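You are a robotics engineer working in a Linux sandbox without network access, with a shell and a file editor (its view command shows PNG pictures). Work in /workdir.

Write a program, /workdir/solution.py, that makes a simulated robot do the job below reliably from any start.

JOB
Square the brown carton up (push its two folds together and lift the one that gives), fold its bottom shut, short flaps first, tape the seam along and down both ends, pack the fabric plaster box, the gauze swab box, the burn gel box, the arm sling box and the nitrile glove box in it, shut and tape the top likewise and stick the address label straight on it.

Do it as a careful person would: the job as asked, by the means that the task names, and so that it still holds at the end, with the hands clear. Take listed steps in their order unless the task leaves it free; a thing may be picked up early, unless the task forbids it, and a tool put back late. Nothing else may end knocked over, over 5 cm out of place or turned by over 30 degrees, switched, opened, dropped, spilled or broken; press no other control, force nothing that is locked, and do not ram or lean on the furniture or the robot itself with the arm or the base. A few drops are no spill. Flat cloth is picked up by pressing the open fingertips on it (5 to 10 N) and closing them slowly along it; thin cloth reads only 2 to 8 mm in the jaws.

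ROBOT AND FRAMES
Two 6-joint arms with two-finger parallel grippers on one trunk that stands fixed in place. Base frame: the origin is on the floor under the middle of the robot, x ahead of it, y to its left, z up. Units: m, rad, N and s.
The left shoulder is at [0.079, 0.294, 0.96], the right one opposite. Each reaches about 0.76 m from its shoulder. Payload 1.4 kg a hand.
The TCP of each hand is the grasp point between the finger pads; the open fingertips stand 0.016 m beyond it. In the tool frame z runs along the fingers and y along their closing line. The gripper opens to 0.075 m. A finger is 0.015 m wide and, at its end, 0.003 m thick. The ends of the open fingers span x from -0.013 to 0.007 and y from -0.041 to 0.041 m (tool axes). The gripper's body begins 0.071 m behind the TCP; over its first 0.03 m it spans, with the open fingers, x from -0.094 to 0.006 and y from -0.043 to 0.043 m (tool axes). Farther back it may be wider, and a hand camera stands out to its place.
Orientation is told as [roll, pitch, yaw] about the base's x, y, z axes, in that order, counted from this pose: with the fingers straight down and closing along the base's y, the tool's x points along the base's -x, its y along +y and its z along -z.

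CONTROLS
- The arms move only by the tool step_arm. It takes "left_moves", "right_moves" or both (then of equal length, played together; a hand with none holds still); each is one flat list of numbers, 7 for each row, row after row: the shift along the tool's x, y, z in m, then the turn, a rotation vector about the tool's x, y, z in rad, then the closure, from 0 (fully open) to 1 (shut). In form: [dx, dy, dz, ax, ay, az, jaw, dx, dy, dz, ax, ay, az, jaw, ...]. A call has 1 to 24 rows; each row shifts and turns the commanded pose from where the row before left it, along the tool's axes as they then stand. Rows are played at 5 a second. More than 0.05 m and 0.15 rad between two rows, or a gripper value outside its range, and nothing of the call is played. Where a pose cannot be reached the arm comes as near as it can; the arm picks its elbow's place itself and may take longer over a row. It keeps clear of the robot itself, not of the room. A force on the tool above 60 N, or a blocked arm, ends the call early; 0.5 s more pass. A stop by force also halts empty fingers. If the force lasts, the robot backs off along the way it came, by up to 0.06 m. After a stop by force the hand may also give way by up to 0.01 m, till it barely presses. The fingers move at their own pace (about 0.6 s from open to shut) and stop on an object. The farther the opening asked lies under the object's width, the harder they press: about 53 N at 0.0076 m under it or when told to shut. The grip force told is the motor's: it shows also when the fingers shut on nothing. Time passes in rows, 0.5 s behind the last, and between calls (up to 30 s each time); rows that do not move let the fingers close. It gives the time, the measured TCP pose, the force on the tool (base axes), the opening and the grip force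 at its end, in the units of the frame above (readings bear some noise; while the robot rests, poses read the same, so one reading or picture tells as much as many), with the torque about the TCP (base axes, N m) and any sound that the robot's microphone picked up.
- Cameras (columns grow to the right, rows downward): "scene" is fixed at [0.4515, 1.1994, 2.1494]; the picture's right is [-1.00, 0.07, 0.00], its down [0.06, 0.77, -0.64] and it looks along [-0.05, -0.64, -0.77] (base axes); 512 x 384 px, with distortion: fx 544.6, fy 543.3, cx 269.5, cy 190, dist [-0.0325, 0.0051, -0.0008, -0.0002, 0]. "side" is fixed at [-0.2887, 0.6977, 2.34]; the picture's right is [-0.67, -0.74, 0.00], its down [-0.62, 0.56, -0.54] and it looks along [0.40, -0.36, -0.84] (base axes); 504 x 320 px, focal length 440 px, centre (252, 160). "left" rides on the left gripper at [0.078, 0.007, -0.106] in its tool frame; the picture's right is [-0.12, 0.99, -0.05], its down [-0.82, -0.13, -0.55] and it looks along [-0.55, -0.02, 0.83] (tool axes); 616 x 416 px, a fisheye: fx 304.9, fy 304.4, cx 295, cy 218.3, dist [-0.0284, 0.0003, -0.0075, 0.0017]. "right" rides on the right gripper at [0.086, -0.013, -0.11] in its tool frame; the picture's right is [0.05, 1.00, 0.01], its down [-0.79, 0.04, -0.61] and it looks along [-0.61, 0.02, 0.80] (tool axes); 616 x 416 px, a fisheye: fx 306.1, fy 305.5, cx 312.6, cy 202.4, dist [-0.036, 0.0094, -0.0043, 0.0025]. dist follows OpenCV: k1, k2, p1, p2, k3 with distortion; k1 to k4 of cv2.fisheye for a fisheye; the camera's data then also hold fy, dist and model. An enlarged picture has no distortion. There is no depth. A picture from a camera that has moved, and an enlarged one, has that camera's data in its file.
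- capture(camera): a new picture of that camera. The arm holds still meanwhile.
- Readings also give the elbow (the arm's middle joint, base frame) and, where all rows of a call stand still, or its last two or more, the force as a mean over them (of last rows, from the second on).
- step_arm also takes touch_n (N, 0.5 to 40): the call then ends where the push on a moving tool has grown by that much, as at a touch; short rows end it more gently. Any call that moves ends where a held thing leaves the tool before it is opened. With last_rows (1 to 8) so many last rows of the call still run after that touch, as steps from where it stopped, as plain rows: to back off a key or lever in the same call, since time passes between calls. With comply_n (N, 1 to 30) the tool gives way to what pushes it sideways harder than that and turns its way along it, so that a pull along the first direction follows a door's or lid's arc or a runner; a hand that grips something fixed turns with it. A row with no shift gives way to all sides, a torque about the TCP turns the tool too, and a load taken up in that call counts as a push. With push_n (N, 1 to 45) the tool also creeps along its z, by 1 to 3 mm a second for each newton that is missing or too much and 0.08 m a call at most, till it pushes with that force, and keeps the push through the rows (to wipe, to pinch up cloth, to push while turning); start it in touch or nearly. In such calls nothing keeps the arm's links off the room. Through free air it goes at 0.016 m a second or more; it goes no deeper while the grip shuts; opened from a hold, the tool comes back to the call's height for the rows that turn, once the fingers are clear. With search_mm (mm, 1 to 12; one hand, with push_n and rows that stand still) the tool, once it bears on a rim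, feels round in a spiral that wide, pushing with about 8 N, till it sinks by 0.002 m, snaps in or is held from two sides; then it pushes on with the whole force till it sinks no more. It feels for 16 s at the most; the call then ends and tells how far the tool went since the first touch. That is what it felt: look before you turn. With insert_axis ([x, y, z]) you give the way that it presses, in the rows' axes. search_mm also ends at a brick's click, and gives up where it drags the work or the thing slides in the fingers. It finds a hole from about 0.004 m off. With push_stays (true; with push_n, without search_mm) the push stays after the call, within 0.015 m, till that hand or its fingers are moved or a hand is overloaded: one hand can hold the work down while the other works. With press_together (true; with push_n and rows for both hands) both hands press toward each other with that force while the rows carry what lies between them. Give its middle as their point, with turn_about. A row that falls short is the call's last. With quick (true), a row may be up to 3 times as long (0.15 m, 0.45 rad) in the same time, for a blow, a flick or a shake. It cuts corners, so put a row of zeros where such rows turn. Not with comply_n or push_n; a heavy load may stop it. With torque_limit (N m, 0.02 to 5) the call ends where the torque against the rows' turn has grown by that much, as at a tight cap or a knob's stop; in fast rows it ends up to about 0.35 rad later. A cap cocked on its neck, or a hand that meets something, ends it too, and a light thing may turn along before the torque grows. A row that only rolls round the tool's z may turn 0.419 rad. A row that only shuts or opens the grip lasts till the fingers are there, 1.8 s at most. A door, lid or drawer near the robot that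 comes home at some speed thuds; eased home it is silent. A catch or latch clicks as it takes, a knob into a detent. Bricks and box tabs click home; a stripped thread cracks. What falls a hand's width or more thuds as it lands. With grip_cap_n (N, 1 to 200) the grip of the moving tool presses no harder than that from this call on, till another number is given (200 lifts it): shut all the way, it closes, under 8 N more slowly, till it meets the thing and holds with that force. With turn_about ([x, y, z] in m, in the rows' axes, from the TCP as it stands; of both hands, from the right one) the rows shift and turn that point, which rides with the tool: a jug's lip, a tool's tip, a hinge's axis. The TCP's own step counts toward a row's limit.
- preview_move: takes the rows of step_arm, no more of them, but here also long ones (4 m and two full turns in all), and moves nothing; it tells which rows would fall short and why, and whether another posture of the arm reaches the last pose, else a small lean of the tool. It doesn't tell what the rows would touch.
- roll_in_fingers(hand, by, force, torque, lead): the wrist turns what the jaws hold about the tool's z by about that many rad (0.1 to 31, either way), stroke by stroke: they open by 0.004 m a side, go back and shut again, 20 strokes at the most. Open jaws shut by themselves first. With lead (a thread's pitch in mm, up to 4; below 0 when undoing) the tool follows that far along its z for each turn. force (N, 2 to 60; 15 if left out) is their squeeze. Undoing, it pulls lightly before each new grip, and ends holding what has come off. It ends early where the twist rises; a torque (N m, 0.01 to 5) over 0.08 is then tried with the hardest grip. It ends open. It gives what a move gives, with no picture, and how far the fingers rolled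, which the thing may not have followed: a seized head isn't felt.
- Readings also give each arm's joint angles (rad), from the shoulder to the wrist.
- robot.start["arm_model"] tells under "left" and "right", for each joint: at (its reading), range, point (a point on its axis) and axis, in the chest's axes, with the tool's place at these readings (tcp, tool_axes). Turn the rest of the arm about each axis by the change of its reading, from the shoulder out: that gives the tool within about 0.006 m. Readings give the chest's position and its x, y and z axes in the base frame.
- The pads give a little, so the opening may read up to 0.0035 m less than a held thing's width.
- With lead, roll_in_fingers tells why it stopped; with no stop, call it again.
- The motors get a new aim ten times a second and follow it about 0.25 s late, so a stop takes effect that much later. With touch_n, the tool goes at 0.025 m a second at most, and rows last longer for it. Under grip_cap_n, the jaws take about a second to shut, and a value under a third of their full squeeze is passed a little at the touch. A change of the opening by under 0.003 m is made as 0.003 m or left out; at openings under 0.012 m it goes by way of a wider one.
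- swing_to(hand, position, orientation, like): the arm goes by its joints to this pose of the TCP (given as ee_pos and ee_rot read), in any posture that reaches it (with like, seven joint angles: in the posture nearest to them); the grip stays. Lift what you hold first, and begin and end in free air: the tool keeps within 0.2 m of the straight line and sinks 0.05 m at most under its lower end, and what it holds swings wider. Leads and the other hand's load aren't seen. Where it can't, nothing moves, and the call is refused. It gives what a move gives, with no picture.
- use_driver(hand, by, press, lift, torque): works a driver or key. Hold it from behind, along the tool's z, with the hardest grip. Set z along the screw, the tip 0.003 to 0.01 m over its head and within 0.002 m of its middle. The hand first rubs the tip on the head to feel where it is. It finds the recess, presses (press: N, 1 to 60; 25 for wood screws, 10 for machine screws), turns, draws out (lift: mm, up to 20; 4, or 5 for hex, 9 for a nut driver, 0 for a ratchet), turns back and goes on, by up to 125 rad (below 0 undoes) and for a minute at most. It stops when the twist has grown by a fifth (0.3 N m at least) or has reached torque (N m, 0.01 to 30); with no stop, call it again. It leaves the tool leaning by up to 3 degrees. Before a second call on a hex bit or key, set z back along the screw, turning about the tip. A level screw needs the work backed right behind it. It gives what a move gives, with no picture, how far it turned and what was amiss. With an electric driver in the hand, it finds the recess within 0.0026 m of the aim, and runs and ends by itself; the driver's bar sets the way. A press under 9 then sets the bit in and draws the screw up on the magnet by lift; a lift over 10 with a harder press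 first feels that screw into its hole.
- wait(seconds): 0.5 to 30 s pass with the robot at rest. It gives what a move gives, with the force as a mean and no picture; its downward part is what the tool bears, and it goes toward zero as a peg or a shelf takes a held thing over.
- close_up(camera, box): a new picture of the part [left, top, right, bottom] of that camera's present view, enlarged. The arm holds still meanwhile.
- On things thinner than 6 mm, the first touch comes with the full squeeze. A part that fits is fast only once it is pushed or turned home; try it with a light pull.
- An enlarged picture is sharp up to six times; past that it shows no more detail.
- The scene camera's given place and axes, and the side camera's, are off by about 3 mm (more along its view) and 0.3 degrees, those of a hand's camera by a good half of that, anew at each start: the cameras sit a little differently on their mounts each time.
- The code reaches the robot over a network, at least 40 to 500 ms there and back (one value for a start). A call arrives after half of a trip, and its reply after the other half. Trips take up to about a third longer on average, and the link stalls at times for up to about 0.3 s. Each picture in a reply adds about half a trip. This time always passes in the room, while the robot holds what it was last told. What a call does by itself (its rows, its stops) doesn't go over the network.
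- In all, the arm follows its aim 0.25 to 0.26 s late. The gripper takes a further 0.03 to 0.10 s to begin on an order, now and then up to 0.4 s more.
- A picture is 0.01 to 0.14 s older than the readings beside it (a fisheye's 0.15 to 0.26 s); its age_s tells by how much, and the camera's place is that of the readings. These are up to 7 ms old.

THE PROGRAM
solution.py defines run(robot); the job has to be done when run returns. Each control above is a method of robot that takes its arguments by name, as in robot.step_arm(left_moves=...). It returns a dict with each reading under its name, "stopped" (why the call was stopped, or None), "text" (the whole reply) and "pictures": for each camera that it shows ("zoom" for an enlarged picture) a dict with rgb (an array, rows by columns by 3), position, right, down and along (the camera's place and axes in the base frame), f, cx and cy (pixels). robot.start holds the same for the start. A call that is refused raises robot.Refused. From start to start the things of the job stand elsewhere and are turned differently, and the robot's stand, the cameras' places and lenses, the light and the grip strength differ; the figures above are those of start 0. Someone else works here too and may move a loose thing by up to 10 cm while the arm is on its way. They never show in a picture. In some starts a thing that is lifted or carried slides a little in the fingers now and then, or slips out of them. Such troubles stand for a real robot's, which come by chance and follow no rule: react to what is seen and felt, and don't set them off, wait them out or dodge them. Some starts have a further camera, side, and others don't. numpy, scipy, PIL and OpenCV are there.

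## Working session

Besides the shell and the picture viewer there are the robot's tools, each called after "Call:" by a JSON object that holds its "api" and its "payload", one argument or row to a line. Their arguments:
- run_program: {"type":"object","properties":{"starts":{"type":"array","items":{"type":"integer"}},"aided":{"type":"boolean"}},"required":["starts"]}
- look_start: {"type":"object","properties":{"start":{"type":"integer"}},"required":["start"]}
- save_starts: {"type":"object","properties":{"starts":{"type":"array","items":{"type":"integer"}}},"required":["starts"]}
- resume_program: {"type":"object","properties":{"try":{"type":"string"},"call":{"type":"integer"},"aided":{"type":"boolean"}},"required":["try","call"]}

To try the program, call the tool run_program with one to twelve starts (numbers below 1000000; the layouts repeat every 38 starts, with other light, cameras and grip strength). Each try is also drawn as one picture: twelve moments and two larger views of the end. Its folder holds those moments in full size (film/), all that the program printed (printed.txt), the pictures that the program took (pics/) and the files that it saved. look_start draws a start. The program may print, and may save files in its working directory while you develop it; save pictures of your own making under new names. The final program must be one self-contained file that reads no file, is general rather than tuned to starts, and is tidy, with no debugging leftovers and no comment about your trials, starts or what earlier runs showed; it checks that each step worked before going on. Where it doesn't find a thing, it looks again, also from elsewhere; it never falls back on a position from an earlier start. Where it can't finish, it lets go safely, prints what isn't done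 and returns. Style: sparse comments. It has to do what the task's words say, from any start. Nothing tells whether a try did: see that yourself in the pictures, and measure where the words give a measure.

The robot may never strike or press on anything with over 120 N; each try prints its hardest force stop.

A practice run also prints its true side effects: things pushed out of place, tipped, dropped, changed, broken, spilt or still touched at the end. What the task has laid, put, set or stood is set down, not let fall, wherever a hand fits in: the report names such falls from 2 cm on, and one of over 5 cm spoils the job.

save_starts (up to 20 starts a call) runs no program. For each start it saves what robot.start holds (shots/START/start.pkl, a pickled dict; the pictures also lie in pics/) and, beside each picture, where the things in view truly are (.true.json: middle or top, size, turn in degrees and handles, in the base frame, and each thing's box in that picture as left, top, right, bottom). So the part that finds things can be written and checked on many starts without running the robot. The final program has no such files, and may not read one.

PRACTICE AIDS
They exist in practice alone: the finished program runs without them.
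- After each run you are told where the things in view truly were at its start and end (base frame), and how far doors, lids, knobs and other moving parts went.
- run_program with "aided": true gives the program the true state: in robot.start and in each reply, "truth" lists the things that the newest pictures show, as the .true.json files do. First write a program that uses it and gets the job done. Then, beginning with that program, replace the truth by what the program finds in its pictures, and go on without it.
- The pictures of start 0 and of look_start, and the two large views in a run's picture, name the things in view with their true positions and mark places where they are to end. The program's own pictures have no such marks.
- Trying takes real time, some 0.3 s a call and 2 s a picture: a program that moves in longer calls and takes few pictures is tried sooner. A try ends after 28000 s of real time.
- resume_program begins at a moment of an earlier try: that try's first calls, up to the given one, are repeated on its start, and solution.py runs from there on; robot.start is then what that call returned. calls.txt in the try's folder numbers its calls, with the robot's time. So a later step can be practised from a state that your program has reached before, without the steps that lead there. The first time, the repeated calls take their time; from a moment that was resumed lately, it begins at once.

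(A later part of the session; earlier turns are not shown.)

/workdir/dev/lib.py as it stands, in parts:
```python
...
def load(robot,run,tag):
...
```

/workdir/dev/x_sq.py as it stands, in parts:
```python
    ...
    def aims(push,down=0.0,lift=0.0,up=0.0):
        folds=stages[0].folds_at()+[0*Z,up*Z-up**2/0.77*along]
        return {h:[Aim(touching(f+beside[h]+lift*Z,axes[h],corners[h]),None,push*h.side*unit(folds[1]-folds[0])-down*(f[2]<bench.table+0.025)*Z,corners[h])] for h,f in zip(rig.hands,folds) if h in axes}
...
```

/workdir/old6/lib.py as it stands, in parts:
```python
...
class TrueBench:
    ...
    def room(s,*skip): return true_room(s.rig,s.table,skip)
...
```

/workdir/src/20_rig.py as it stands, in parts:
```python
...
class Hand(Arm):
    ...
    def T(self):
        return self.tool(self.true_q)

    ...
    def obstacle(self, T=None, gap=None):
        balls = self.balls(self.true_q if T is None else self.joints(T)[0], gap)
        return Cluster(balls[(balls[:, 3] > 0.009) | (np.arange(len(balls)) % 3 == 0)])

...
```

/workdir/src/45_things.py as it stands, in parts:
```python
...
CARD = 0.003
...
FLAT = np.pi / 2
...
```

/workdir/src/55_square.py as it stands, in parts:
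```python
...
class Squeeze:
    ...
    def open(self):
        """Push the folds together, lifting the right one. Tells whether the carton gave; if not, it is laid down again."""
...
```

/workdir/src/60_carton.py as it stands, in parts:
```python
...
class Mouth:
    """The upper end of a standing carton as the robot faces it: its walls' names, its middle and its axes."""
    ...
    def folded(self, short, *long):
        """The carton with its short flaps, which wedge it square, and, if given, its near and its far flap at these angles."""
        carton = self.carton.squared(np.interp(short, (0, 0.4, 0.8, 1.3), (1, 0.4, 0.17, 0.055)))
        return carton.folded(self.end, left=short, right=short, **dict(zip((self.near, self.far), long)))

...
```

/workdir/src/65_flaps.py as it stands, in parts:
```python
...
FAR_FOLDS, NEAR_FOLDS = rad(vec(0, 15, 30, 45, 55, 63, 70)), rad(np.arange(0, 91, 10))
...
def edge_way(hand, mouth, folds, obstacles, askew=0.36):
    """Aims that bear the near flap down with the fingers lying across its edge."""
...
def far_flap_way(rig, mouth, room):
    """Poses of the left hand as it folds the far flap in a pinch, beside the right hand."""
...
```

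```bash
cd /workdir; cat src/47_bench.py; cat dev/sol; sed -n 150,260p dev/lib.py
```

```text
# ---------------------------------------------------------------- finding the things

IN_HAND = vec(0.004, 0.004, 0.004, 0.04, 0.04, 0.04)


def corners_of(parts, margin=0.0):
    return np.vstack([replace(part, size=part.size + 2 * margin).corners for part in parts])


class Bench:
    """What is known of the table and the things on it."""

    def __init__(self, rig, views, points):
        self.rig, self.things, self.walls, self.zones, self.packed = rig, {}, [], {}, {}
        self.homes, self.lost, self.label, self.slack = {}, set(), None, 0.0
        self.area = Block(pose((0.6, 0, 0.8)), vec(1.0, 1.9, 0.8))
        self.table = np.percentile(points[np.all(np.abs(points - (0.45, 0, 0.75)) < (0.3, 0.6, 0.15), axis=1), 2], 25) - 0.015
        flat = Carton(pose(axes=aim(X, -Y)), rad(2))
        flat = self.discover(views, replace(flat, T=shifted(flat.T, -flat.folds_at().mean(axis=0))), 0.9, (0.006, 0.006, 0.006, 0.02))
        self.table = lowest(flat)

        chart = Chart(views, self.area, self.table, TRUNK, 0.02)
        tints = chart.tones[(chart.weights > 0.02) & (norm(chart.points - flat.T[:3, 3]) < 0.3), 1:]
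        tint = np.median(tints[tints[:, 1] - tints[:, 0] > 0.12], axis=0)
        self.discover(views, replace(TABLE, colour=Colour(0.85 * tint, 1.3 * tint, 0.04)), 0.6, (0.01, 0.01, 0.001, 0.02))
        self.set_table(self.things.pop(TABLE.name))

        self.discover(views, LEAFLET, 0.8, (0.015, 0.015, 0.001, 0.04))
        self.discover(views, FEEDER, 1.2, (0.006, 0.006, 0.002, 0.08))
        self.discover(views, GUN, np.pi, (0.006, 0.006, 0.002, 0.05))
        for box in BOXES:
            self.discover(views, box, np.pi / 2, (0.005, 0.005, 0.002, 0.1, 0, 0, 0.03))

    def set_table(self, top):
        """The table stands in a corner, with walls behind it and at its right end."""
        self.area = Block(top.T, top.size + 0.8 * Z)
        self.top = Block(pose((*top.T[:2, 3], self.table - 0.05), top.T[:3, :3]), top.size + 0.1 * Z)
        self.walls = [Block(top.T @ pose(side * (top.size / 2 + 0.05)), 3 - 2.9 * np.abs(side)) for side in (X, -Y)]
        choose_parking(self.rig, self.walls)

    @property
    def carton(self):
        return self.things[Carton.name]

    @property
    def gun(self):
        return self.things[GUN.name]

    @property
    def boxes(self):
        return [thing for thing in self.things.values() if isinstance(thing, Box)]

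    def note(self, thing):
        self.things[thing.name] = thing
        return thing

    def others(self, *things):
        left_out = [thing.name for thing in (*things, *(hand.thing for hand in self.rig.hands)) if thing]
        return [block for name, thing in self.things.items() if name not in left_out for block in thing.blocks()]

    def room(self, *things):
        """All obstacles but the given things and those in the hands, the table first."""
        return [self.top, *self.walls, *eased(self.others(*things), self.slack)]

    def kept_free(self, thing):
        return [zone for user, zones in self.zones.items() if user != thing.name for zone in zones]

    def margin(self, points):
        """How far points are inside the table's edges."""
        return (self.top.size / 2 - np.abs(at(inv(self.top.T), points[..., :3])))[..., :2].min(axis=-1)

    def places(self, yaws, step=0.025):
        """Level frames all over the part of the table that is within reach."""
        spots = np.array(list(product(np.arange(0.22, 0.7, step), np.arange(-0.75, 0.75, step), [self.table])))
        return pose(spots[self.margin(spots) > 0.03, None], turn(Z, yaws)).reshape(-1, 4, 4)

    def fitted(self, views, thing, spread, expected=False):
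        """The thing as the pictures show it, and how sure that is: 1 is enough. Where it is expected, its colour counts less."""
        hiders = self.others(thing) + TRUNK
        found, support = fit(views, thing, np.asarray(spread), hiders)
        share = max(found.colour.share(some, found, hiders) for some in [views] + expected * [[view] for view in views])
        if DEBUG: DEBUG(self, views, thing, found, support, share)
        if isinstance(thing, Box) and any(hider.distance(found.T[:3, 3]) < 0.004 or hider.distance(corners_of(found.shape())).min() < -0.008
                                          for hider in hiders):
            return found, 0.0
        return found, support * np.clip(np.sqrt(share / 0.5) / thing.enough, expected / thing.ample, 1 / thing.needed)

    def likeliest(self, views, guesses, spread, expected=False):
        """The best of the guesses; a near tie goes to the first."""
        fits = [self.fitted(views, guess, spread, expected) for guess in guesses]
        return max(fits, key=lambda pair: pair[1] * (1.05 if pair is fits[0] else 1))

    def candidates(self, views, thing, most_yaw):
        """Where on the table the thing may be, as it now stands but turned by up to so much."""
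        thing = resting(thing, pose(axes=thing.T[:3, :3]), self.table)
        corners = corners_of(thing.painted())
        radius, low, high = norm(corners[:, :2]).max(), corners[:, 2].min(), corners[:, 2].max()
        cell = 0.005 if radius < 0.18 else 0.01
        levels = np.linspace(low, high, 3) if high - low > 0.07 else [min(part.corners[:, 2].max() for part in thing.painted())]
        charts = [Chart(views, self.area, level, self.others(thing) + TRUNK, cell) for level in levels]
        for T in search(charts, thing.colour, thing.painted(), np.arange(-most_yaw, most_yaw, 1.5 * cell / radius)):
            yield replace(thing, T=T @ thing.T)

    def discover(self, views, thing, most_yaw, spread):
        """Find a thing for the first time."""
        for side in (1, -1, 0):
            found, sure = self.likeliest(views, self.candidates(views, thing, most_yaw), spread)
            if sure >= 1 or (sure > 0.7 and self.glance(found)):
                return self.note(replace(found, colour=found.colour.learnt(views, found, self.others(found) + TRUNK)))
            if side and LEAFLET.name in self.things:
                views += self.peek(replace(found, T=pose(at(self.area.T, (0, 0.35 * side, 0.03)))))
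        raise Failed("the %s is not to be found" % thing.name)

    def pictures(self, guesses, margin):
        """Enlarged pictures of a thing from the cameras that have the best view of it."""
        points, hiders = edges_of(guesses[0].shape())[:, :3], self.others(guesses[0]) + TRUNK
        corners = np.vstack([corners_of(guess.shape(), margin) for guess in guesses])
        shares = {name: self.rig.camera(name).sees(points, hiders).mean() for name in (*self.rig.fixed, "left", "right")}
        views, total = [], 0.0
        for name in sorted(shares, key=lambda name: -shares[name] - 0.3 * (name in self.rig.fixed)):
            if shares[name] > 0.25 and total < 1.2:
                views.append(self.rig.look(name, corners))
                total += shares[name]
        return [view for view in views if view]

    def peek(self, thing):
        """Bring an empty hand's camera to where it has a new view of a thing. Returns the whole picture in a list."""
        middle, points, room = thing.T[:3, 3], edges_of(thing.shape())[::3, :3], self.room()
        eyes = middle + np.array([turn(Z, bearing) @ vec(-out, 0, up) for bearing, (out, up)
                                  in product(np.arange(-1.8, 1.81, 0.45), ((0.1, 0.3), (0.22, 0.28), (0.33, 0.26)))])
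        cameras = np.array([pose(eye, aim(middle - eye, Z) @ turn(Z, np.arange(12) * np.pi / 6) @ turn(X, -0.3)) for eye in eyes])
        hidden = [np.any([hider.hides(eye, points) for hider in self.others(thing)], axis=0).mean() for eye in eyes]
        plans = []
        for hand in self.rig.hands:
            T = cameras @ inv(hand.mount)
            cost = unease(hand, T, room + TRUNK + [self.rig.other(hand).obstacle()], OPEN_WIDTH, 0.05)
            cost += (20 * vec(*hidden) + 8 * (norm(eyes - hand.lens.T[:3, 3]) < 0.12))[:, None] + 100 * hand.busy
            plans.append((cost.min(), hand, T.reshape(-1, 4, 4)[cost.argmin()]))
        cost, hand, T = min(plans, key=lambda plan: plan[0])
        if cost >= 100:
            return []
        travel(self.rig, hand, T, room)
        self.rig.grip(hand, OPEN_WIDTH)
        return [self.rig.look(hand.name)]

    def glance(self, *guesses, spread=None, wariness=None):
        """Look at a thing where it should be, without moving. Returns it as it is, or None."""
        spread = guesses[0].spread if spread is None else spread
        views = self.pictures(guesses, 0.01 + 2 * spread[0])
        found, sure = self.likeliest(views, guesses, spread, True)
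        if spread[0] > 0.008:
            found, sure = self.fitted(views, found, 0.5 * spread, True)
        return found if sure >= 1 + (found.wariness if wariness is None else wariness) else None

    def seek(self, *guesses, spread=None):
        """Search the table for a thing, if need be from other places."""
        spread = guesses[0].spread if spread is None else spread
        for attempt in range(4):
            if attempt:
                self.peek(guesses[0])
            if attempt == 1:
                guesses += tuple(guesses[0].postures())
            near = Block(pose(guesses[0].T[:3, 3]), vec(0.45, 0.45 + 0.3 * attempt, 0.1)).corners
            views = [self.rig.look(name, near) for name in self.rig.fixed] + [self.rig.look(hand.name) for hand in self.rig.hands]
            views = [view for view in views if view]
            candidates = [candidate for guess in guesses for candidate in self.candidates(views, guess, guess.half_turn)]
            best, sure = self.likeliest(views, [guesses[0], *candidates], spread)
            wariness = 0.17 if apart(best.T, guesses[0].T)[0] > 0.2 else best.wariness * (attempt < 2)
            found = sure > 0.7 and self.glance(best, spread=spread, wariness=wariness)
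            if found:
                return self.note(found)
        raise Failed("the %s is not to be found" % guesses[0].name)

    def find(self, *guesses, spread=None):
        return self.note(self.glance(*guesses, spread=spread) or self.seek(*guesses, spread=spread))

    def confirm(self, thing):
        """Find a thing again just before it is touched."""
        found = self.find(thing)
        if np.any(vec(*apart(found.T, thing.T)) > (0.015, 0.15)):
            raise Moved("the %s is no longer where it was" % thing.name)
        self.homes.setdefault(thing.name, found.T)
        return found

    def gauge(self, flaps):
        """Measure the angles of some of the carton's flaps."""
        views = self.pictures([self.carton, replace(self.carton, folds={})], 0.015)
        for flap in flaps:
            self.note(self.carton.gauged(flap, views, self.others(Carton) + TRUNK))
        return [self.carton.folds.get(flap, 0.0) for flap in flaps]

    def see_held(self, hand):
        """Check how a thing sits in the fingers; a heavy one may have turned between them. Returns by how much."""
        guesses = [replace(hand.thing, T=hand.T @ pose(axes=turn(Y, angle)) @ inv(hand.hold))
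                   for angle in sorted(0.2 * np.arange(-4, 5), key=abs)]
        found = self.glance(guesses[0], spread=IN_HAND, wariness=0.35 * bool(hand.thing.mass))
        if not found and hand.thing.mass:
            found = self.glance(*guesses, spread=2.1 * IN_HAND, wariness=0.35)
        if found:
            hand.hold, hand.held = inv(found.T) @ hand.T, placed(inv(hand.T) @ found.T, found.balls())
        return apart(found.T, guesses[0].T)[1] if found else 0.0

    def review(self):
        """Look how the carton is now, and whether the other loose things are still where they were."""
        carton, spread = self.carton, doubt(0.014, 0.1, 0.1, 0.1)
        upper = [(name, end) for name, end in FLAPS if end * carton.T[2, 2] > 0.7 and end not in carton.taped]
        self.find(carton, replace(carton, folds={**carton.folds, **dict.fromkeys(upper, 0)}), spread=spread)
        if upper:
            self.gauge(upper)
        while self.lost:
            thing = self.things[self.lost.pop()]
            if not passes(self.seek, thing, but=Failed) and isinstance(thing, Box) and norm((thing.T - carton.T)[:2, 3]) < 0.2:
                self.note(replace(thing, T=pose(carton.T[:3, 3])))
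        views = [self.rig.look(name) for name in (*self.rig.fixed, "left", "right")]
        for thing in (self.gun, *self.boxes):
            hiders, points = self.others(thing) + TRUNK, edges_of(thing.painted())[:, :3]
            clear = [view for view in views if view.sees(points, hiders).mean() > 0.7]
            if clear and thing.colour.share(clear, thing, hiders) < 0.2:
                self.find(thing)
#!/bin/sh
# usage: sol ['resume=("082",5),upto=9']
printf 'import os,sys\nfor k in ("OMP_NUM_THREADS","OPENBLAS_NUM_THREADS"): os.environ[k]="1"\nsys.path.insert(0,"/workdir/dev")\nfrom main import *\ndef run(robot): main(robot,%s)\n' "$1" > /workdir/solution.py
cd /tmp && python3 /workdir/solution.py && echo import ok
    im=(255*(v.rgb[...,::-1]/255.)**gam).astype(np.uint8); m=np.zeros(im.shape[:2],np.uint8)
    for p in balls:
        d=(p[:3]-v.T[:3,3])@v.T[:3,2]
        if d>0.03: cv2.circle(m,tuple((v.pixels(p[:3])*8).astype(int)),int(8*v.f[0]*p[3]/d),1,-1,8,3)
    cv2.drawContours(im,cv2.findContours(m,cv2.RETR_EXTERNAL,1)[0],-1,(0,255,255),1); return im
TR={}
def trace(p,r=0.3,cams=('scene',),fn=None,rows=24,w=320,after=0,most=99):
    TR.update(p=p,r=r,cams=cams,fn=fn,w=w,after=after,rows=rows,most=most); TR.setdefault('ims',[]); globals()['MOST_ROWS']=24 if after else rows
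def untrace(cols=5):
    if TR.get('ims'): grid(TR['ims'],cols); grid(TR['ims'],cols,'trace.png')
    TR.clear(); globals()['MOST_ROWS']=24
def mm(v): return (np.asarray(v)*1000).round().astype(int)
def cstate(b):
    c=true_carton(b); return '%s c%s x%s z%s L%s R%s'%(folds(c),mm(c.T[:3,3]),c.T[:3,0].round(2),c.T[:3,2].round(2),b.left.felt().round(1),b.right.felt().round(1))
def here(): return int(os.getcwd().split('start')[-1])
def why(h,way,obs,gap=None):
    out=[]
    for k,T in enumerate(way):
        o=obs[k] if isinstance(obs[0],list) else obs
        q,m=h.joints(T); B=h.balls(q,gap); d=[(x.distance(B[:,:3])-B[:,3]) for x in o]; i=int(np.argmin([x.min() for x in d]))
        out.append('z%s J%d:%.2f o%d/b%d:%d'%(T[:3,2].round(1),np.minimum(q-LOW,HIGH-q).argmin()+1,m,i,d[i].argmin(),d[i].min()*1000))
    print(h.name,' | '.join(out))
def look_from(b,h,eye,p,obs):
    cams=pose(eye,aim(p-eye,Z)@turn(Z,np.arange(24)*np.pi/12)); T=cams@inv(h.mount)
    cost=unease(h,T,obs+TRUNK+[b.other(h).obstacle()],None)
    if cost.min()<100: travel(b,h,T[cost.argmin()],obs); return True
    print('  cannot look from',eye)
def small(v,w=400): return cv2.resize((255*(v.rgb[...,::-1]/255.)**.6).astype(np.uint8),(w,int(w*.72)),interpolation=cv2.INTER_AREA)
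def overlay(v,parts,w=400,hid=(),gam=.6):
    sc=w/v.rgb.shape[1]; im=cv2.resize((255*(v.rgb[...,::-1]/255.)**gam).astype(np.uint8),None,fx=sc,fy=sc,interpolation=cv2.INTER_AREA)
    if parts:
        e=np.vstack([p.edges() for p in parts])[:,:3]; e=e[v.sees(e,[*parts,*hid])]
        for u in v.pixels(e): cv2.circle(im,tuple((((u+.5)*sc-.5)*8).astype(int)),8,(0,255,255),-1,cv2.LINE_AA,3)
    return im
def fix_cast(b,views=()):
    for n in (*b.fixed,'left','right'):
        c=b.fixed.get(n) or getattr(b,n).lens
        if not hasattr(c,'cast'):
            c.cast=np.zeros(3); c.arms=[]; T=c.T; c.T=c.told
            g=np.vstack([h.balls(h.joints(h.lens.told@inv(h.mount))[0],.075) for h in b.hands]); g=g[g[:,3]>.009,:3]
            c.cast=np.median(c.tones_at(c.pixels(g[c.sees(g)])),0)*(0,1,1); c.T=T
        for v in views:
            if v.name==n: v.cast=c.cast
DEBUG=None
class Fake: pass
class IdealBench(Bench):
    def __init__(s,st,jitter=None):
        d=pickle.load(open('/workdir/dev/benches.pkl','rb'))[st]; r=Fake(); r.start=pickle.load(open(f'/workdir/shots/{st}/start.pkl','rb')); s.rig=Rig(r); s.rig.robot=None
        J=np.eye(4) if jitter is None else jitter
        s.homes={}; s.lost=set(); s.things={}; s.zones={}; s.packed={}; s.table=d['table']; s.set_table(replace(TABLE,T=J@d['top']))
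        for t in [Carton(np.eye(4),rad(2)),LEAFLET,FEEDER,GUN,*BOXES]:
            T,size=d['things'][t.name]; t=replace(t,T=J@T)
            s.note(replace(t,coloured=[Block(pose(),size)]) if isinstance(t,Box) else t)
        for h in s.rig.hands: s.rig.swing(h,h.park)
    def peek(s,t): return []
    def glance(s,t,*a,**k): return None if t.name==FEEDER.name and any(h.thing for h in s.rig.hands) else t
    def seek(s,t,*a,spread=None): return s.note(t)
    def review(s): pass
    def gauge(s,fl): return [s.carton.folds.get(f,0) for f in fl]
def gs(T): return '%d,%d,%d'%(*(T[:2,3]*100).round(),round(np.degrees(yaw_of(T[:,0]))))
_choose=choose_ground; TRIED=[]
def choose_ground(bench,balls,room,liking,check,what):
    TRIED.clear()
    def chk(g):
        try: return check(g)
        except NoRoom as e: TRIED.append((gs(g),where(e).split('<')[0])); raise
    return _choose(bench,balls,room,liking,chk,what)
def tried():
    d={}
    for g,w in TRIED: d.setdefault(w,[]).append(g)
    return ' '.join('%s x%d [%s]'%(w,len(v),' '.join(v[:3])) for w,v in d.items())
def plan_view(w,title='',zones=True,extra=()):
    im=np.full((250,420,3),255,np.uint8); f=lambda P:np.c_[190-P[:,1]*270,255-P[:,0]*270].astype(np.int32)
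    def blk(b,col):
        if isinstance(b,Cluster): [cv2.circle(im,tuple(map(int,f(p[None])[0])),int(p[3]*270),col,1) for p in b.balls[::3]]
        else: cv2.polylines(im,[cv2.convexHull(f(b.edges()[:,:3] if isinstance(b,Drum) else b.corners))],True,col,1)
    for z in sum(w.zones.values(),[])*zones: blk(z,(200,230,200))
    for b in (w.top,TRUNK[0]): blk(b,(0,0,0))
    for t in w.things.values():
        for b in t.blocks(): blk(b,(255,0,0) if isinstance(t,Box) else (0,0,255) if isinstance(t,Gun) else (60,110,160))
        if isinstance(t,Box): cv2.putText(im,t.name[0],tuple(map(int,f(t.T[None,:3,3])[0]+(-4,4))),0,.4,(0,0,0))
    for b in extra: blk(b,(255,0,255))
    for h in w.rig.hands: cv2.circle(im,tuple(map(int,f(h.base[None])[0])),5,(0,0,0),-1); cv2.circle(im,tuple(map(int,f(h.base[None])[0])),int(.6*270),(200,200,200),1)
    cv2.putText(im,str(title),(2,14),0,.5,(0,0,0)); return im
def explain():
    _bw=globals()['best_way']
    def bw(h,st,gap,*a,**k):
        way,c=_bw(h,st,gap,*a,**k)
        if c>100:
            bad=[i for i,T in enumerate(way) if unease(h,T[None],st[i][1],gap)[0]>100]; print(callers(),round(c),'stations',bad,'of',len(st),[len(s[0]) for s in st] if not way else '','nobs',len(st[0][1]))
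            if bad: why(h,[way[i] for i in bad[-2:]],[st[i][1] for i in bad[-2:]],gap)
        return way,c
    globals()['best_way']=bw
```

```bash
cd /workdir; dev/tru 157_start507 800 850 | cut -c1-260; cat dev/main.py | head -90; tail -5 runs/156_start525/calls.txt; grep -n "^FLAP\|^HALF\|^CARD\|HALF_WIDTH.*=" src/45_things.py
```

```text
800 reach:182 sh=89 bb=90 fb=90 lb=89 rb=89 lt=88 rt=68 mid [432 -20 841] yaw 40 tilt 0 |r[64 -8 37][64 -8 37] F[-3.3 -2.6 1.8]
801 reach:182 sh=89 bb=90 fb=90 lb=89 rb=89 lt=88 rt=68 mid [432 -20 841] yaw 40 tilt 0 |r[66 -9 35][66 -9 35] F[-3.4 -2.5 1.7]
802 fold_long_flaps:171 sh=89 bb=90 fb=90 lb=89 rb=89 lt=92 rt=97 mid [432 -20 841] yaw 40 tilt 0 |r[68 -9 -3][68 -9 -3] F[-2.8 -2.3 3. ]
803 fold_long_flaps:172 sh=89 bb=90 fb=90 lb=89 rb=89 ft=44 lt=92 rt=97 mid [432 -19 841] yaw 40 tilt 0 |l[81 36 32][81 38 33] F[1.2 -0.6 3.9]
804 withdraw:187 sh=89 bb=90 fb=90 lb=89 rb=89 ft=44 lt=88 rt=85 mid [432 -19 841] yaw 40 tilt 0 |r[67 10 89][67 10 89] F[-2.2 -1.3 1.6]
807 travel:149 sh=89 bb=90 fb=90 lb=89 rb=89 ft=45 lt=88 rt=85 mid [432 -19 841] yaw 40 tilt 0 |r[-14 -65 114][-14 -65 114] F[-3.3 10.1 -5.7]
808 reach:181 sh=89 bb=90 fb=90 lb=89 rb=89 ft=45 lt=88 rt=85 mid [432 -19 841] yaw 40 tilt 0 |r[-13 -66 88][-13 -66 88] F[-2.7 7.9 -4.2]
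809 reach:182 sh=89 bb=90 fb=90 lb=89 rb=89 ft=45 lt=88 rt=85 mid [432 -19 841] yaw 40 tilt 0 |r[-8 -65 85][-8 -65 85] F[-2.9 8.3 -4.1]
810 fold_near_flap:146 sh=89 bb=90 fb=90 lb=89 rb=89 ft=55 lt=88 rt=86 mid [431 -20 841] yaw 39 tilt 0 |l[80 29 26][80 30 27] F[-1.2 0.3 4.8]
811 fold_near_flap:148 sh=89 bb=90 fb=90 lb=89 rb=89 ft=55 lt=88 rt=87 mid [431 -19 841] yaw 39 tilt 0 |r[-9 -63 76][-9 -63 76] F[-2.7 8.5 -3.8] |l[81 29 25][81 30 27] F[-0.5 -0.2 4.7]
812 fold_near_flap:148 sh=89 bb=90 fb=90 lb=89 rb=89 ft=55 lt=88 rt=87 mid [431 -19 841] yaw 39 tilt 0 |r[-10 -51 76][-10 -51 76] F[-2.2 4.4 2.4] |l[80 29 25][80 31 27] F[0.1 0.2 5.1]
813 fold_near_flap:148 sh=89 bb=90 fb=90 lb=89 rb=89 ft=55 lt=88 rt=87 mid [431 -19 841] yaw 39 tilt 0 |r[-8 -35 75][-8 -35 75] F[-2.7 8.1 4.1] |l[80 29 25][80 30 27] F[0.3 0.1 5.4]
814 fold_near_flap:148 sh=89 bb=90 fb=90 lb=89 rb=89 ft=55 lt=88 rt=87 mid [431 -19 841] yaw 39 tilt 0 |r[-7 -20 72][-7 -20 72] F[-3. 12.9 1.4] |l[80 29 25][80 31 27] F[-0.6 -0.1 5.1]
815 fold_near_flap:148 sh=89 bb=90 fb=90 lb=89 rb=89 bt=10 ft=50 lt=88 rt=86 mid [431 -20 841] yaw 39 tilt 0 |r[-7 -8 72][-7 -8 72] F[-2.5 11.9 3.4] |l[80 34 29][80 36 31] F[-5.3 2.1 2.5]
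816 fold_near_flap:148 sh=89 bb=90 fb=90 lb=89 rb=89 ft=46 lt=88 rt=86 mid [431 -20 841] yaw 39 tilt 0 |r[-4 -8 49][-4 -8 49] F[-0.4 3.8 4.4] |l[81 37 32][81 39 34] F[-4.9 1.4 3.2]
817 fold_near_flap:148 sh=89 bb=90 fb=90 lb=89 rb=89 bt=-7 ft=45 lt=88 rt=85 mid [431 -20 841] yaw 40 tilt 0 |r[-5 -18 14][-5 -18 14] F[-0.5 1.3 3.8] |l[81 38 33][81 39 34] F[-4.6 1.1 2.8]
818 fold_near_flap:148 sh=89 bb=90 fb=90 lb=89 rb=89 ft=45 lt=88 rt=85 mid [431 -20 841] yaw 40 tilt 0 |r[-5 -7 16][-5 -7 16] F[-0.2 -2.3 5.6] |l[81 38 33][81 39 34] F[-4.9 1.1 3. ]
819 fold_near_flap:148 sh=89 bb=90 fb=90 lb=89 rb=89 bt=9 ft=45 lt=88 rt=85 mid [431 -20 841] yaw 40 tilt 0 |r[-4 9 20][-4 9 20] F[0.1 -3.6 7.3] |l[81 37 33][81 39 35] F[-4.4 0.8 3.3]
820 fold_near_flap:148 sh=89 bb=90 fb=90 lb=89 rb=89 bt=17 ft=45 lt=88 rt=85 mid [431 -20 841] yaw 40 tilt 0 |r[-4 23 22][-4 23 22] F[0.3 -4. 9.9] |l[80 37 33][80 39 35] F[-4.4 0.8 3.5]
821 fold_near_flap:148 sh=89 bb=90 fb=90 lb=89 rb=89 bt=17 ft=45 lt=88 rt=85 mid [431 -20 841] yaw 40 tilt 0 |r[-4 24 23][-4 24 23] F[0.2 -3.1 10.7] |l[80 37 33][80 39 35] F[-4.7 0.8 3.4]
822 fold_near_flap:149 sh=89 bb=90 fb=90 lb=89 rb=89 bt=17 ft=45 lt=88 rt=85 mid [431 -20 841] yaw 40 tilt 0 |l[82 38 31][82 40 32] F[-3. 1.5 -1.8]
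824 fold_near_flap:151 sh=89 bb=90 fb=90 lb=89 rb=89 bt=4 ft=45 lt=87 rt=85 mid [431 -20 841] yaw 40 tilt 0 |r[-10 -14 89][-10 -14 89] F[-3.2 10.9 -5.6]
826 travel:149 sh=89 bb=90 fb=90 lb=89 rb=89 bt=4 ft=45 lt=87 rt=85 mid [431 -20 841] yaw 40 tilt 0 |r[-142 -492 168][-142 -492 168] F[-0.2 0.3 0.6]
832 travel:149 sh=89 bb=90 fb=90 lb=89 rb=89 bt=4 ft=44 lt=87 rt=85 mid [431 -20 841] yaw 40 tilt 0 |r[-12 -64 112][-12 -64 112] F[-3.2 10.3 -5.9]
833 reach:181 sh=89 bb=90 fb=90 lb=89 rb=89 bt=4 ft=44 lt=87 rt=85 mid [431 -20 841] yaw 40 tilt 0 |r[-11 -63 89][-11 -63 89] F[-2.8 8.6 -5.2]
834 reach:182 sh=89 bb=90 fb=90 lb=89 rb=89 bt=4 ft=44 lt=87 rt=85 mid [431 -20 841] yaw 40 tilt 0 |r[-7 -65 85][-7 -65 85] F[-4. 13.9 -7.9]
835 reach:182 sh=89 bb=90 fb=90 lb=89 rb=89 bt=4 ft=44 lt=87 rt=85 mid [431 -20 841] yaw 40 tilt 0 |r[-5 -65 85][-5 -65 85] F[-3.9 13.7 -7.8]
836 fold_near_flap:146 sh=89 bb=90 fb=90 lb=89 rb=89 ft=54 lt=87 rt=86 mid [430 -21 841] yaw 39 tilt 0 |l[81 29 25][81 31 27] F[-0.1 -0.5 5.2]
837 fold_near_flap:148 sh=89 bb=90 fb=90 lb=89 rb=89 ft=55 lt=87 rt=87 mid [430 -21 841] yaw 39 tilt 0 |r[-6 -64 77][-6 -64 77] F[-3.7 14.4 -7.1] |l[81 30 25][81 31 27] F[-0.3 -0.3 4.7]
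838 fold_near_flap:148 sh=89 bb=90 fb=90 lb=89 rb=89 ft=55 lt=87 rt=87 mid [430 -21 841] yaw 39 tilt 0 |r[-7 -51 77][-7 -51 77] F[-3. 8.3 0.5] |l[81 30 25][81 31 27] F[0.6 -0.2 5.1]
839 fold_near_flap:148 sh=89 bb=90 fb=90 lb=89 rb=89 ft=55 lt=87 rt=87 mid [430 -21 841] yaw 39 tilt 0 |r[-4 -35 75][-4 -35 75] F[-2.9 10.1 2.8] |l[81 29 25][81 31 27] F[0.8 -0.5 5.4]
840 fold_near_flap:148 sh=89 bb=90 fb=90 lb=89 rb=89 ft=55 lt=87 rt=87 mid [430 -20 841] yaw 39 tilt 0 |r[-3 -22 73][-3 -22 73] F[-2.2 8.9 3.4] |l[81 30 25][81 31 27] F[0.9 -1.3 5.7]
841 fold_near_flap:148 sh=89 bb=90 fb=90 lb=89 rb=89 bt=10 ft=50 lt=87 rt=86 mid [430 -20 841] yaw 39 tilt 0 |r[-3 -7 73][-3 -7 73] F[-2.5 12.6 2.5] |l[81 34 29][81 36 31] F[-2.9 0.3 3.6]
842 fold_near_flap:148 sh=89 bb=90 fb=90 lb=89 rb=89 bt=15 ft=45 lt=87 rt=85 mid [430 -21 841] yaw 39 tilt 0 |r[-1 -2 55][-1 -2 55] F[-0.7 7.4 2.2] |l[81 37 33][81 38 34] F[-3.2 -0.1 3.3]
843 fold_near_flap:148 sh=89 bb=90 fb=90 lb=89 rb=89 bt=5 ft=45 lt=87 rt=85 mid [430 -21 841] yaw 39 tilt 0 |r[-2 -4 30][-2 -4 30] F[-0.2 1.2 5.5] |l[81 37 33][81 39 35] F[-3.2 -0.4 3.3]
844 fold_near_flap:148 sh=89 bb=90 fb=90 lb=89 rb=89 bt=4 ft=45 lt=87 rt=85 mid [430 -21 841] yaw 39 tilt 0 |r[-4 2 20][-4 2 20] F[-0.2 0.9 4.5] |l[81 37 33][81 38 34] F[-2.7 -1. 3.8]
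845 fold_near_flap:148 sh=89 bb=90 fb=90 lb=89 rb=89 bt=10 ft=45 lt=87 rt=85 mid [430 -21 841] yaw 39 tilt 0 |r[-3 12 22][-3 12 22] F[0.2 -0.8 6.8] |l[81 37 33][81 39 35] F[-3.8 -0.7 3.4]
846 fold_near_flap:148 sh=89 bb=90 fb=90 lb=89 rb=89 bt=17 ft=45 lt=87 rt=85 mid [430 -21 841] yaw 40 tilt 0 |r[-3 24 25][-3 24 25] F[0.3 -1.5 9.8] |l[81 37 33][81 38 35] F[-3.3 -1. 3.7]
847 fold_near_flap:148 sh=89 bb=90 fb=90 lb=89 rb=89 bt=17 ft=45 lt=87 rt=85 mid [430 -21 841] yaw 40 tilt 0 |r[-2 24 25][-2 24 25] F[0.1 -1.9 10.7] |l[81 37 33][81 38 35] F[-3.3 -0.9 3.8]
848 fold_near_flap:149 sh=89 bb=90 fb=90 lb=89 rb=89 bt=17 ft=45 lt=87 rt=85 mid [430 -21 841] yaw 40 tilt 0 |l[83 38 31][82 40 32] F[-3.3 1.5 -2.1]
850 fold_near_flap:151 sh=89 bb=90 fb=90 lb=89 rb=89 bt=4 ft=44 lt=87 rt=85 mid [430 -21 841] yaw 39 tilt 0 |r[-5 -16 88][-5 -16 88] F[-3. 11. -5.7]
from lib import *
import lib
TN={'tape gun':'red tape gun','label feeder':'address label'}
LAST=[]
lib.DEBUG=lambda w,views,thing,found,support,share: LAST.append((views,thing,found,support,share))
def err(a,c):
    d=mm((a.T-c.T)[:3,3]); r=np.degrees(log(a.T[:3,:3]@c.T[:3,:3].T)).round().astype(int)
    return '%d,%d,%d/%d'%(*d,r[2])+('(%d,%d)'%tuple(r[:2]) if np.abs(r[:2]).max()>1 else '')
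_glance=Bench.glance
def glance(s,*guesses,spread=None,**kw):
    b=s.rig; b.fresh=[]; KEEP[0]=1; LAST.clear(); t0=time.process_time()
    r=_glance(s,*guesses,spread=spread,**kw); KEEP[0]=0
    views,_,f,sup,sh=next((x for x in LAST if x[2] is r),LAST[-1]); txt=''
    if isinstance(f,Carton):
        txt=folds(f)
        if sum(n.endswith('flap') for n in set(b.fresh))>=2:
            c=true_carton(b,False); txt+=' ERR '+err(f,c)+' sh%d '%np.degrees(c.shear)+' '.join('%s%s=%d'%(n[0],'bt'[e>0],np.degrees(a)) for (n,e),a in c.folds.items() if abs(a-f.folds.get((n,e),0))>.09 and any(n in x and ('top' if e>0 else 'bottom') in x for x in b.fresh))
    elif TN.get(f.name,f.name) in b.fresh:
        t=b.T[TN.get(f.name,f.name)]; txt='ERR %s/%d tilt%s'%(mm(f.T[:3,3]-t['centre']),np.degrees(wrap(yaw_of(f.T[:,0])-rad(t['yaw']),FLAT)),t.get('tilt'))
    say(b.n,'SEE' if r else 'MISS',f.name[:7],callers().replace('find:','').split('<',1)[-1] if 'find:' in callers()[:5] else callers().rsplit('<',1)[0],''.join(v.name[:2] for v in views),'%d/%d'%(sup*100,sh*100),'d',err(f,guesses[0]),txt)
    os.makedirs('fit',exist_ok=True)
    if views: grid([overlay(v,f.shape(),360,s.others(f)) for v in views],4,'fit/%d.jpg'%b.n); pickle.dump(([lean(v) for v in views],guesses,spread,s.others(f),f),open('fit/%d.pkl'%b.n,'wb'))
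    return r
_gauge=Bench.gauge
def gauge(s,fl):
    b=s.rig; b.fresh=[]; KEEP[0]=1; r=_gauge(s,fl); KEEP[0]=0
    say(b.n,'GAUGE',callers().split('<')[0],*['%s%s=%d(%s)'%(n[0],'bt'[e>0],np.degrees(a),''.join('%d%s'%(t['now'],'?'*(t['name'] not in b.fresh)) for k,t in b.T.items() if k.startswith(n) and k.endswith('flap') and ('top' in k)==(e>0))) for (n,e),a in zip(fl,r)]); return r
Bench.gauge=gauge
def lean(v):
    import copy; v=copy.copy(v); v.__dict__.pop('tones',None); return v
Bench.glance=glance
_let=lib.let_go
def let_go(b,w):
    e=sys.exception(); say(b.n,'TROUBLE',e,where(e)); print(' ',b.n,where(e)[:70]); b.snap(w.carton.T[:3,3],.35); _let(b,w)
lib.let_go=let_go
_roll=Strip.roll
def roll(s,*a): n=s.rig.n; ok=_roll(s,*a); say(s.rig.n,'roll',a[0],ok,s.rig.n-n,'calls off',mm(s.off)); return ok
Strip.roll=roll
def main(robot,resume=None,upto=99,review=False):
    t0=time.time(); words='survey'; k0=0
    try:
        if resume: k0=resume[1]; b,w,lay=load(robot,resume[0],str(k0))
        else:
            b=Rig(robot); views,P=survey(b); b.save('cal'); pickle.dump(([lean(v) for v in views],P),open('views.pkl','wb')); w=Bench(b,views,P); del views; LAST.clear()
        if review:
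            for h in b.hands: h.read(robot.start); h.halt(h.gap); b.swing(h,h.park)
            w.review()
        if k0==0: persist(b,w,lambda:bring_within_reach(b,w)); lay=Layout(b,w)
        say('layout',*[gs(T) for T in (lay.folding[-1],lay.taping[-1],lay.folding[1],lay.taping[1],lay.rest)])
        for k,(words,step) in list(enumerate(steps_of(b,w,lay)))[k0:]:
            b.save(str(k),w,lay); say('== %d %s call %d t=%d real %d cpu %d'%(k,words,b.n,b.t,time.time()-t0,time.process_time()),*NOTES); NOTES.clear()
            if k>=upto: break
            persist(b,w,step)
        import resource; print('DONE',b.n,'calls',round(time.time()-t0),'s',resource.getrusage(0).ru_maxrss>>10,'MB')
    except Failed as e: print('FAILED',words,b.n,e,where(e)); say('FAILED',e,where(e),tried(),*NOTES)
_move=Rig.move
SQ={}
def move(s,ways,*a,**k):
    r=_move(s,ways,*a,**k); f=sys._getframe(1); q=f.f_locals.get('self')
    if isinstance(q,Squeeze) and len(ways)==2:
        name=f.f_back.f_code.co_name if f.f_code.co_name=='move' else f.f_code.co_name
        tip_corner=q.points.get; P=[at(h.T,tip_corner(h)) for h in s.hands]
        if name=='plant': SQ['z']=[p[2] for p in P]
        F=q.stages[0].folds_at(); ac=np.cross(Z,q.along)
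        say(s.n,'SQ',name,*['%s gap %.1f h %.1f ac %.0f F %.1f,%.1f |'%(h.name[0],1e3*h.side*(f_-p)@q.along,1e3*(p[2]-z+2*TIP_THICKNESS*-h.side*q.axes[h][0][2,1]),1e3*(p-f_)@ac,h.felt(tip_corner(h))@q.along,h.felt(tip_corner(h))[2]) for h,p,f_,z in zip(s.hands,P,F,SQ['z'])],'table %.1f %.1f'%tuple(1e3*(z-2*TIP_THICKNESS*-h.side*q.axes[h][0][2,1]-q.bench.table) for h,z in zip(s.hands,SQ['z'])) if name=='plant' else 'dist %.1f'%(1e3*(norm(P[0]-P[1])-norm(F[0]-F[1]))))
    return r
Rig.move=move
408 695.3 s step_arm
409 696.1 s step_arm
410 696.9 s step_arm
411 697.7 s step_arm
412 698.6 s step_arm
5:CARD = 0.003
7:HALF, HALF_WIDTH = 0.1135, 0.0785
11:FLAPS = list(product(WALLS, (BOTTOM, TOP)))
```

```bash
cd /workdir; for r in 157_start507 157_start521 157_start516 157_start525 154_start464 154_start480; do echo == $r; grep "fold_near_flap:14[0-9]" runs/$r/true.txt | grep "|r" | awk '{n=$1; if (n!=p+1) c=0; c++; p=n; if (c<=5) print}' | sed -E 's/fold_near_flap:[0-9]+ //; s/ mid.*tilt [0-9]+//; s/\]\[[^]]*\]/]/g; s/[lr][bt]=[0-9]+ ?//g; s/\|l.*//; s/[bf]b=(89|90|91) //g' ; done
```

```text
== 157_start507
280 sh=90 fb=70 |r[-10 -62 75] F[-0.3 0.1 -0.1] 
281 sh=90 bb=10 fb=70 |r[-10 -47 77] F[-1. 1.8 3.6] 
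282 sh=90 bb=20 fb=70 |r[-10 -34 75] F[-1.3 1.5 7.7] 
283 sh=90 bb=29 fb=70 |r[-10 -22 70] F[-1.6 3.2 6.5] 
284 sh=90 bb=40 fb=58 |r[-9 -11 62] F[-2.1 6.3 5.3] 
811 sh=89 ft=55 |r[-9 -63 76] F[-2.7 8.5 -3.8] 
812 sh=89 ft=55 |r[-10 -51 76] F[-2.2 4.4 2.4] 
813 sh=89 ft=55 |r[-8 -35 75] F[-2.7 8.1 4.1] 
814 sh=89 ft=55 |r[-7 -20 72] F[-3. 12.9 1.4] 
815 sh=89 bt=10 ft=50 |r[-7 -8 72] F[-2.5 11.9 3.4] 
837 sh=89 ft=55 |r[-6 -64 77] F[-3.7 14.4 -7.1] 
838 sh=89 ft=55 |r[-7 -51 77] F[-3. 8.3 0.5] 
839 sh=89 ft=55 |r[-4 -35 75] F[-2.9 10.1 2.8] 
840 sh=89 ft=55 |r[-3 -22 73] F[-2.2 8.9 3.4] 
841 sh=89 bt=10 ft=50 |r[-3 -7 73] F[-2.5 12.6 2.5] 
862 sh=89 ft=55 |r[-6 -63 77] F[-3.6 14.3 -6.4] 
863 sh=89 ft=55 |r[-7 -50 76] F[-3.2 9.9 -0.3] 
864 sh=89 ft=55 |r[-4 -34 75] F[-3.1 11.2 2.6] 
865 sh=89 ft=55 |r[-4 -21 73] F[-2.9 13.3 1.9] 
866 sh=89 bt=10 ft=50 |r[-4 -6 73] F[-3.3 17.4 1.1] 
917 sh=88 bt=4 ft=55 |r[-7 -64 78] F[-4.2 16.8 -7.7] 
918 sh=88 bt=13 ft=55 |r[-8 -51 78] F[-3.6 10.9 -0.4] 
919 sh=88 bt=25 ft=55 |r[-9 -35 74] F[-4.7 14.6 1.3] 
920 sh=88 bt=34 ft=55 |r[-8 -24 68] F[-4.5 13.3 1.1] 
921 sh=88 bt=45 ft=50 |r[-8 -13 59] F[-4.9 15.7 0.1] 
== 157_start521
345 sh=87 bb=-3 fb=71 |r[4 -63 79] F[-0.9 8.1 -2.1] 
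346 sh=87 bb=5 fb=71 |r[6 -50 80] F[-0.3 8.6 1.7] 
347 sh=87 bb=14 fb=72 |r[7 -38 78] F[-0.1 8.8 4.6] 
348 sh=88 bb=22 fb=72 |r[6 -27 76] F[0.3 7.4 5.3] 
349 sh=88 bb=30 fb=59 |r[6 -18 71] F[-0.1 7.7 5.1] 
904 sh=87 ft=55 |r[2 -63 80] F[0.7 10. -2.4] 
905 sh=87 bt=6 ft=55 |r[4 -53 80] F[0.9 8.9 1.1] 
906 sh=87 bt=14 ft=55 |r[5 -41 79] F[1.4 8.6 4.9] 
907 sh=88 bt=24 ft=55 |r[3 -29 75] F[1.6 6.8 5.9] 
908 sh=88 bt=35 ft=50 |r[5 -17 68] F[2.2 5.2 6.9] 
== 157_start516
276 sh=87 bb=-8 fb=70 |r[4 -67 84] F[0.7 -7.9 1.9] 
277 sh=88 bb=2 fb=71 |r[5 -51 78] F[-0.6 5.7 2.2] 
278 sh=88 bb=12 fb=71 |r[5 -38 77] F[-0.1 3.4 6. ] 
279 sh=88 bb=21 fb=71 |r[4 -25 74] F[-0.4 9.5 4.3] 
280 sh=88 bb=30 fb=58 |r[5 -15 69] F[0.4 2.6 6.5] 
788 sh=88 ft=55 |r[-2 -62 80] F[0.5 -3.9 1.5] 
789 sh=88 bt=8 ft=55 |r[-1 -48 80] F[0.2 -0.8 4.7] 
790 sh=88 bt=18 ft=55 |r[1 -35 78] F[0.3 0.9 7.2] 
791 sh=88 bt=27 ft=55 |r[0 -23 74] F[0.6 2. 6.9] 
792 sh=88 bt=37 ft=50 |r[0 -12 66] F[0.7 2.2 6.1] 
== 157_start525
321 sh=87 fb=70 |r[1 -62 76] F[-0. -1.9 0.7] 
322 sh=87 bb=7 fb=70 |r[0 -49 76] F[0. 0.7 3.3] 
323 sh=87 bb=16 fb=70 |r[0 -37 74] F[-0.2 -3.5 7.6] 
324 sh=87 bb=26 fb=70 |r[0 -25 70] F[-0.2 -1.1 6.5] 
325 sh=87 bb=34 fb=58 |r[0 -15 64] F[-0.6 -1.4 6.6] 
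1060 sh=88 ft=54 |r[-8 -64 76] F[0.2 -2.2 0.5] 
1061 sh=88 bt=8 ft=54 |r[-7 -50 77] F[0. -3.8 5.3] 
1062 sh=88 bt=14 ft=54 |r[-7 -41 75] F[0.1 -7.5 9.6] 
1063 sh=88 bt=24 ft=55 |r[-7 -28 71] F[0.1 -7. 9. ] 
1064 sh=88 bt=34 ft=49 |r[-7 -17 65] F[-0. -3.8 7.6] 
== 154_start464
328 sh=88 fb=70 ft=2 |r[-4 -64 76] F[0.1 -2.4 0.6] 
329 sh=88 bb=7 fb=71 ft=2 |r[-5 -52 77] F[-0.1 -1.1 4.2] 
330 sh=88 bb=18 fb=71 ft=2 |r[-4 -37 75] F[-0.2 -3.8 8.4] 
331 sh=88 bb=28 fb=71 ft=2 |r[-4 -24 70] F[-0.3 -2.5 7.8] 
332 sh=88 bb=37 fb=58 ft=2 |r[-5 -14 64] F[-0.5 -0.3 6.6] 
893 sh=88 ft=70 |r[-6 -59 76] F[-0.3 1.4 -0.5] 
894 sh=88 bt=7 ft=70 |r[-4 -45 76] F[0.3 -2.1 5.3] 
895 sh=88 bt=16 ft=70 |r[-4 -32 75] F[0.7 -2.4 8.8] 
896 sh=88 bt=26 ft=70 |r[-5 -21 71] F[0.4 0.5 7.4] 
897 sh=88 bt=36 ft=58 |r[-6 -9 63] F[0.4 0.4 7. ] 
== 154_start480
307 sh=89 fb=70 |r[-3 -58 79] F[0.1 -1.1 0.2] 
308 sh=89 bb=7 fb=70 |r[-3 -45 77] F[0.3 -2. 4.7] 
309 sh=89 bb=16 fb=70 |r[-3 -32 76] F[0.5 -3.8 8.9] 
310 sh=89 bb=26 fb=70 |r[-3 -20 70] F[0.7 -2.8 7.7] 
311 sh=89 bb=35 fb=58 |r[-2 -10 65] F[0.9 -1.1 7.2] 
1003 sh=89 ft=62 |r[-8 -59 76] F[-0.1 0.4 -0. ] 
1004 sh=89 bt=9 ft=62 |r[-6 -44 77] F[-0.3 1.8 3.4] 
1005 sh=89 bt=18 ft=62 |r[-5 -32 76] F[0.5 -1.2 7.9] 
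1006 sh=89 bt=28 ft=62 |r[-5 -20 70] F[0.7 0.4 6.9] 
1007 sh=89 bt=38 ft=54 |r[-5 -8 63] F[1. 1.2 6.7] 
```

```bash
cd /workdir; grep -n "FINGER\b.*=\|PALM.*=" -A4 src/10_space.py | head -30; cat > dev/t2.py <<'E'
from lib import *
import glob
for r in ['157_start507','157_start521','157_start516','157_start525','154_start464','154_start480']:
  for k in (6,16):
    rig,w,lay_=pickle.load(open(f'/workdir/runs/{r}/ck_{k}.pkl','rb'))
    m=Mouth(w.carton); way=far_flap_way(rig,m,w.room(Carton))
    m=Mouth(m.folded(FLAT,0,.8))
    try: aims=edge_way(rig.right,m,NEAR_FOLDS,w.room(Carton)+[rig.left.obstacle(way[3],CARD)])
    except NoRoom: print('wide'); aims=edge_way(rig.right,m,NEAR_FOLDS,w.room(Carton)+[rig.left.obstacle(way[3],CARD)],.6)
    R=np.c_[m.along,m.out,Z]
    print(r,k,*['x%s z%s'%((a.T[:3,0]@R).round(2),(a.T[:3,2]@R).round(2)) for a in aims[0:3:2]], (aims[1].push@R).round(1),(aims[2].push@R).round(1))
E
dev/py t2.py
```

```text
80:FINGER = np.vstack([string((back + t / 2, t / 2, z), (0.007 - t / 2, t / 2, z), t / 2, 4) for z, t, back in SECTIONS])
81:PALM = np.vstack([string((-0.088, y, -0.083), (-0.005, y, -0.083), 0.015, 5) for y in (-0.033, 0, 0.033)]
82-                 + [string((-0.044, 0, -0.11), (-0.044, 0, -0.18), 0.036, 3),
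83-                    string((0.005, 0, -0.128), (0.065, 0, -0.122), 0.011, 8), [(0.087, 0, -0.118, 0.026)]])
84-LIMBS = (string((0, 0, 0.09), (0, 0, UPPER), 0.05, 4),
85-         np.vstack([string((-0.057, -0.028, 0.018), (-0.057, 0.028, 0.018), 0.058, 2),
157_start507 6 x[-0.12 -0.28 -0.95] z[-0.2   0.95 -0.25] x[-0.12 -0.28 -0.95] z[-0.2   0.95 -0.25] [ 0.   1.5 -4.6] [ 0.   2.1 -7.7]
157_start507 16 x[-0.11 -0.28 -0.95] z[-0.24  0.94 -0.25] x[-0.11 -0.28 -0.95] z[-0.24  0.94 -0.25] [ 0.   1.5 -4.6] [-0.   2.1 -7.7]
157_start521 6 x[ 0.06 -0.24 -0.97] z[-0.07  0.97 -0.25] x[ 0.06 -0.24 -0.97] z[-0.07  0.97 -0.25] [ 0.   1.5 -4.6] [-0.   2.1 -7.7]
157_start521 16 x[ 0.48 -0.34 -0.81] z[ 0.25  0.94 -0.25] x[ 0.48 -0.34 -0.81] z[ 0.25  0.94 -0.25] [-0.   1.5 -4.6] [-0.   2.1 -7.7]
157_start516 6 x[-0.05 -0.26 -0.96] z[-0.13  0.96 -0.25] x[-0.05 -0.26 -0.96] z[-0.13  0.96 -0.25] [ 0.   1.5 -4.6] [-0.   2.1 -7.7]
157_start516 16 x[-0.13 -0.27 -0.95] z[-0.19  0.95 -0.25] x[-0.13 -0.27 -0.95] z[-0.19  0.95 -0.25] [-0.   1.5 -4.6] [ 0.   2.1 -7.7]
157_start525 6 x[-0.16 -0.26 -0.95] z[-0.09  0.96 -0.25] x[-0.16 -0.26 -0.95] z[-0.09  0.96 -0.25] [ 0.   1.5 -4.6] [-0.   2.1 -7.7]
157_start525 16 x[-0.16 -0.25 -0.95] z[-0.06  0.97 -0.25] x[-0.16 -0.25 -0.95] z[-0.06  0.97 -0.25] [ 0.   1.5 -4.6] [-0.   2.1 -7.7]
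154_start464 6 x[-0.14 -0.27 -0.95] z[-0.13  0.96 -0.25] x[-0.14 -0.27 -0.95] z[-0.13  0.96 -0.25] [-0.   1.5 -4.6] [ 0.   2.1 -7.7]
154_start464 16 x[-0.11 -0.28 -0.95] z[-0.24  0.94 -0.25] x[-0.11 -0.28 -0.95] z[-0.24  0.94 -0.25] [-0.   1.5 -4.6] [ 0.   2.1 -7.7]
154_start480 6 x[-0.17 -0.25 -0.95] z[-0.03  0.97 -0.25] x[-0.17 -0.25 -0.95] z[-0.03  0.97 -0.25] [-0.   1.5 -4.6] [-0.   2.1 -7.7]
154_start480 16 x[-0.14 -0.27 -0.95] z[-0.14  0.96 -0.25] x[-0.14 -0.27 -0.95] z[-0.14  0.96 -0.25] [-0.   1.5 -4.6] [-0.   2.1 -7.7]
```

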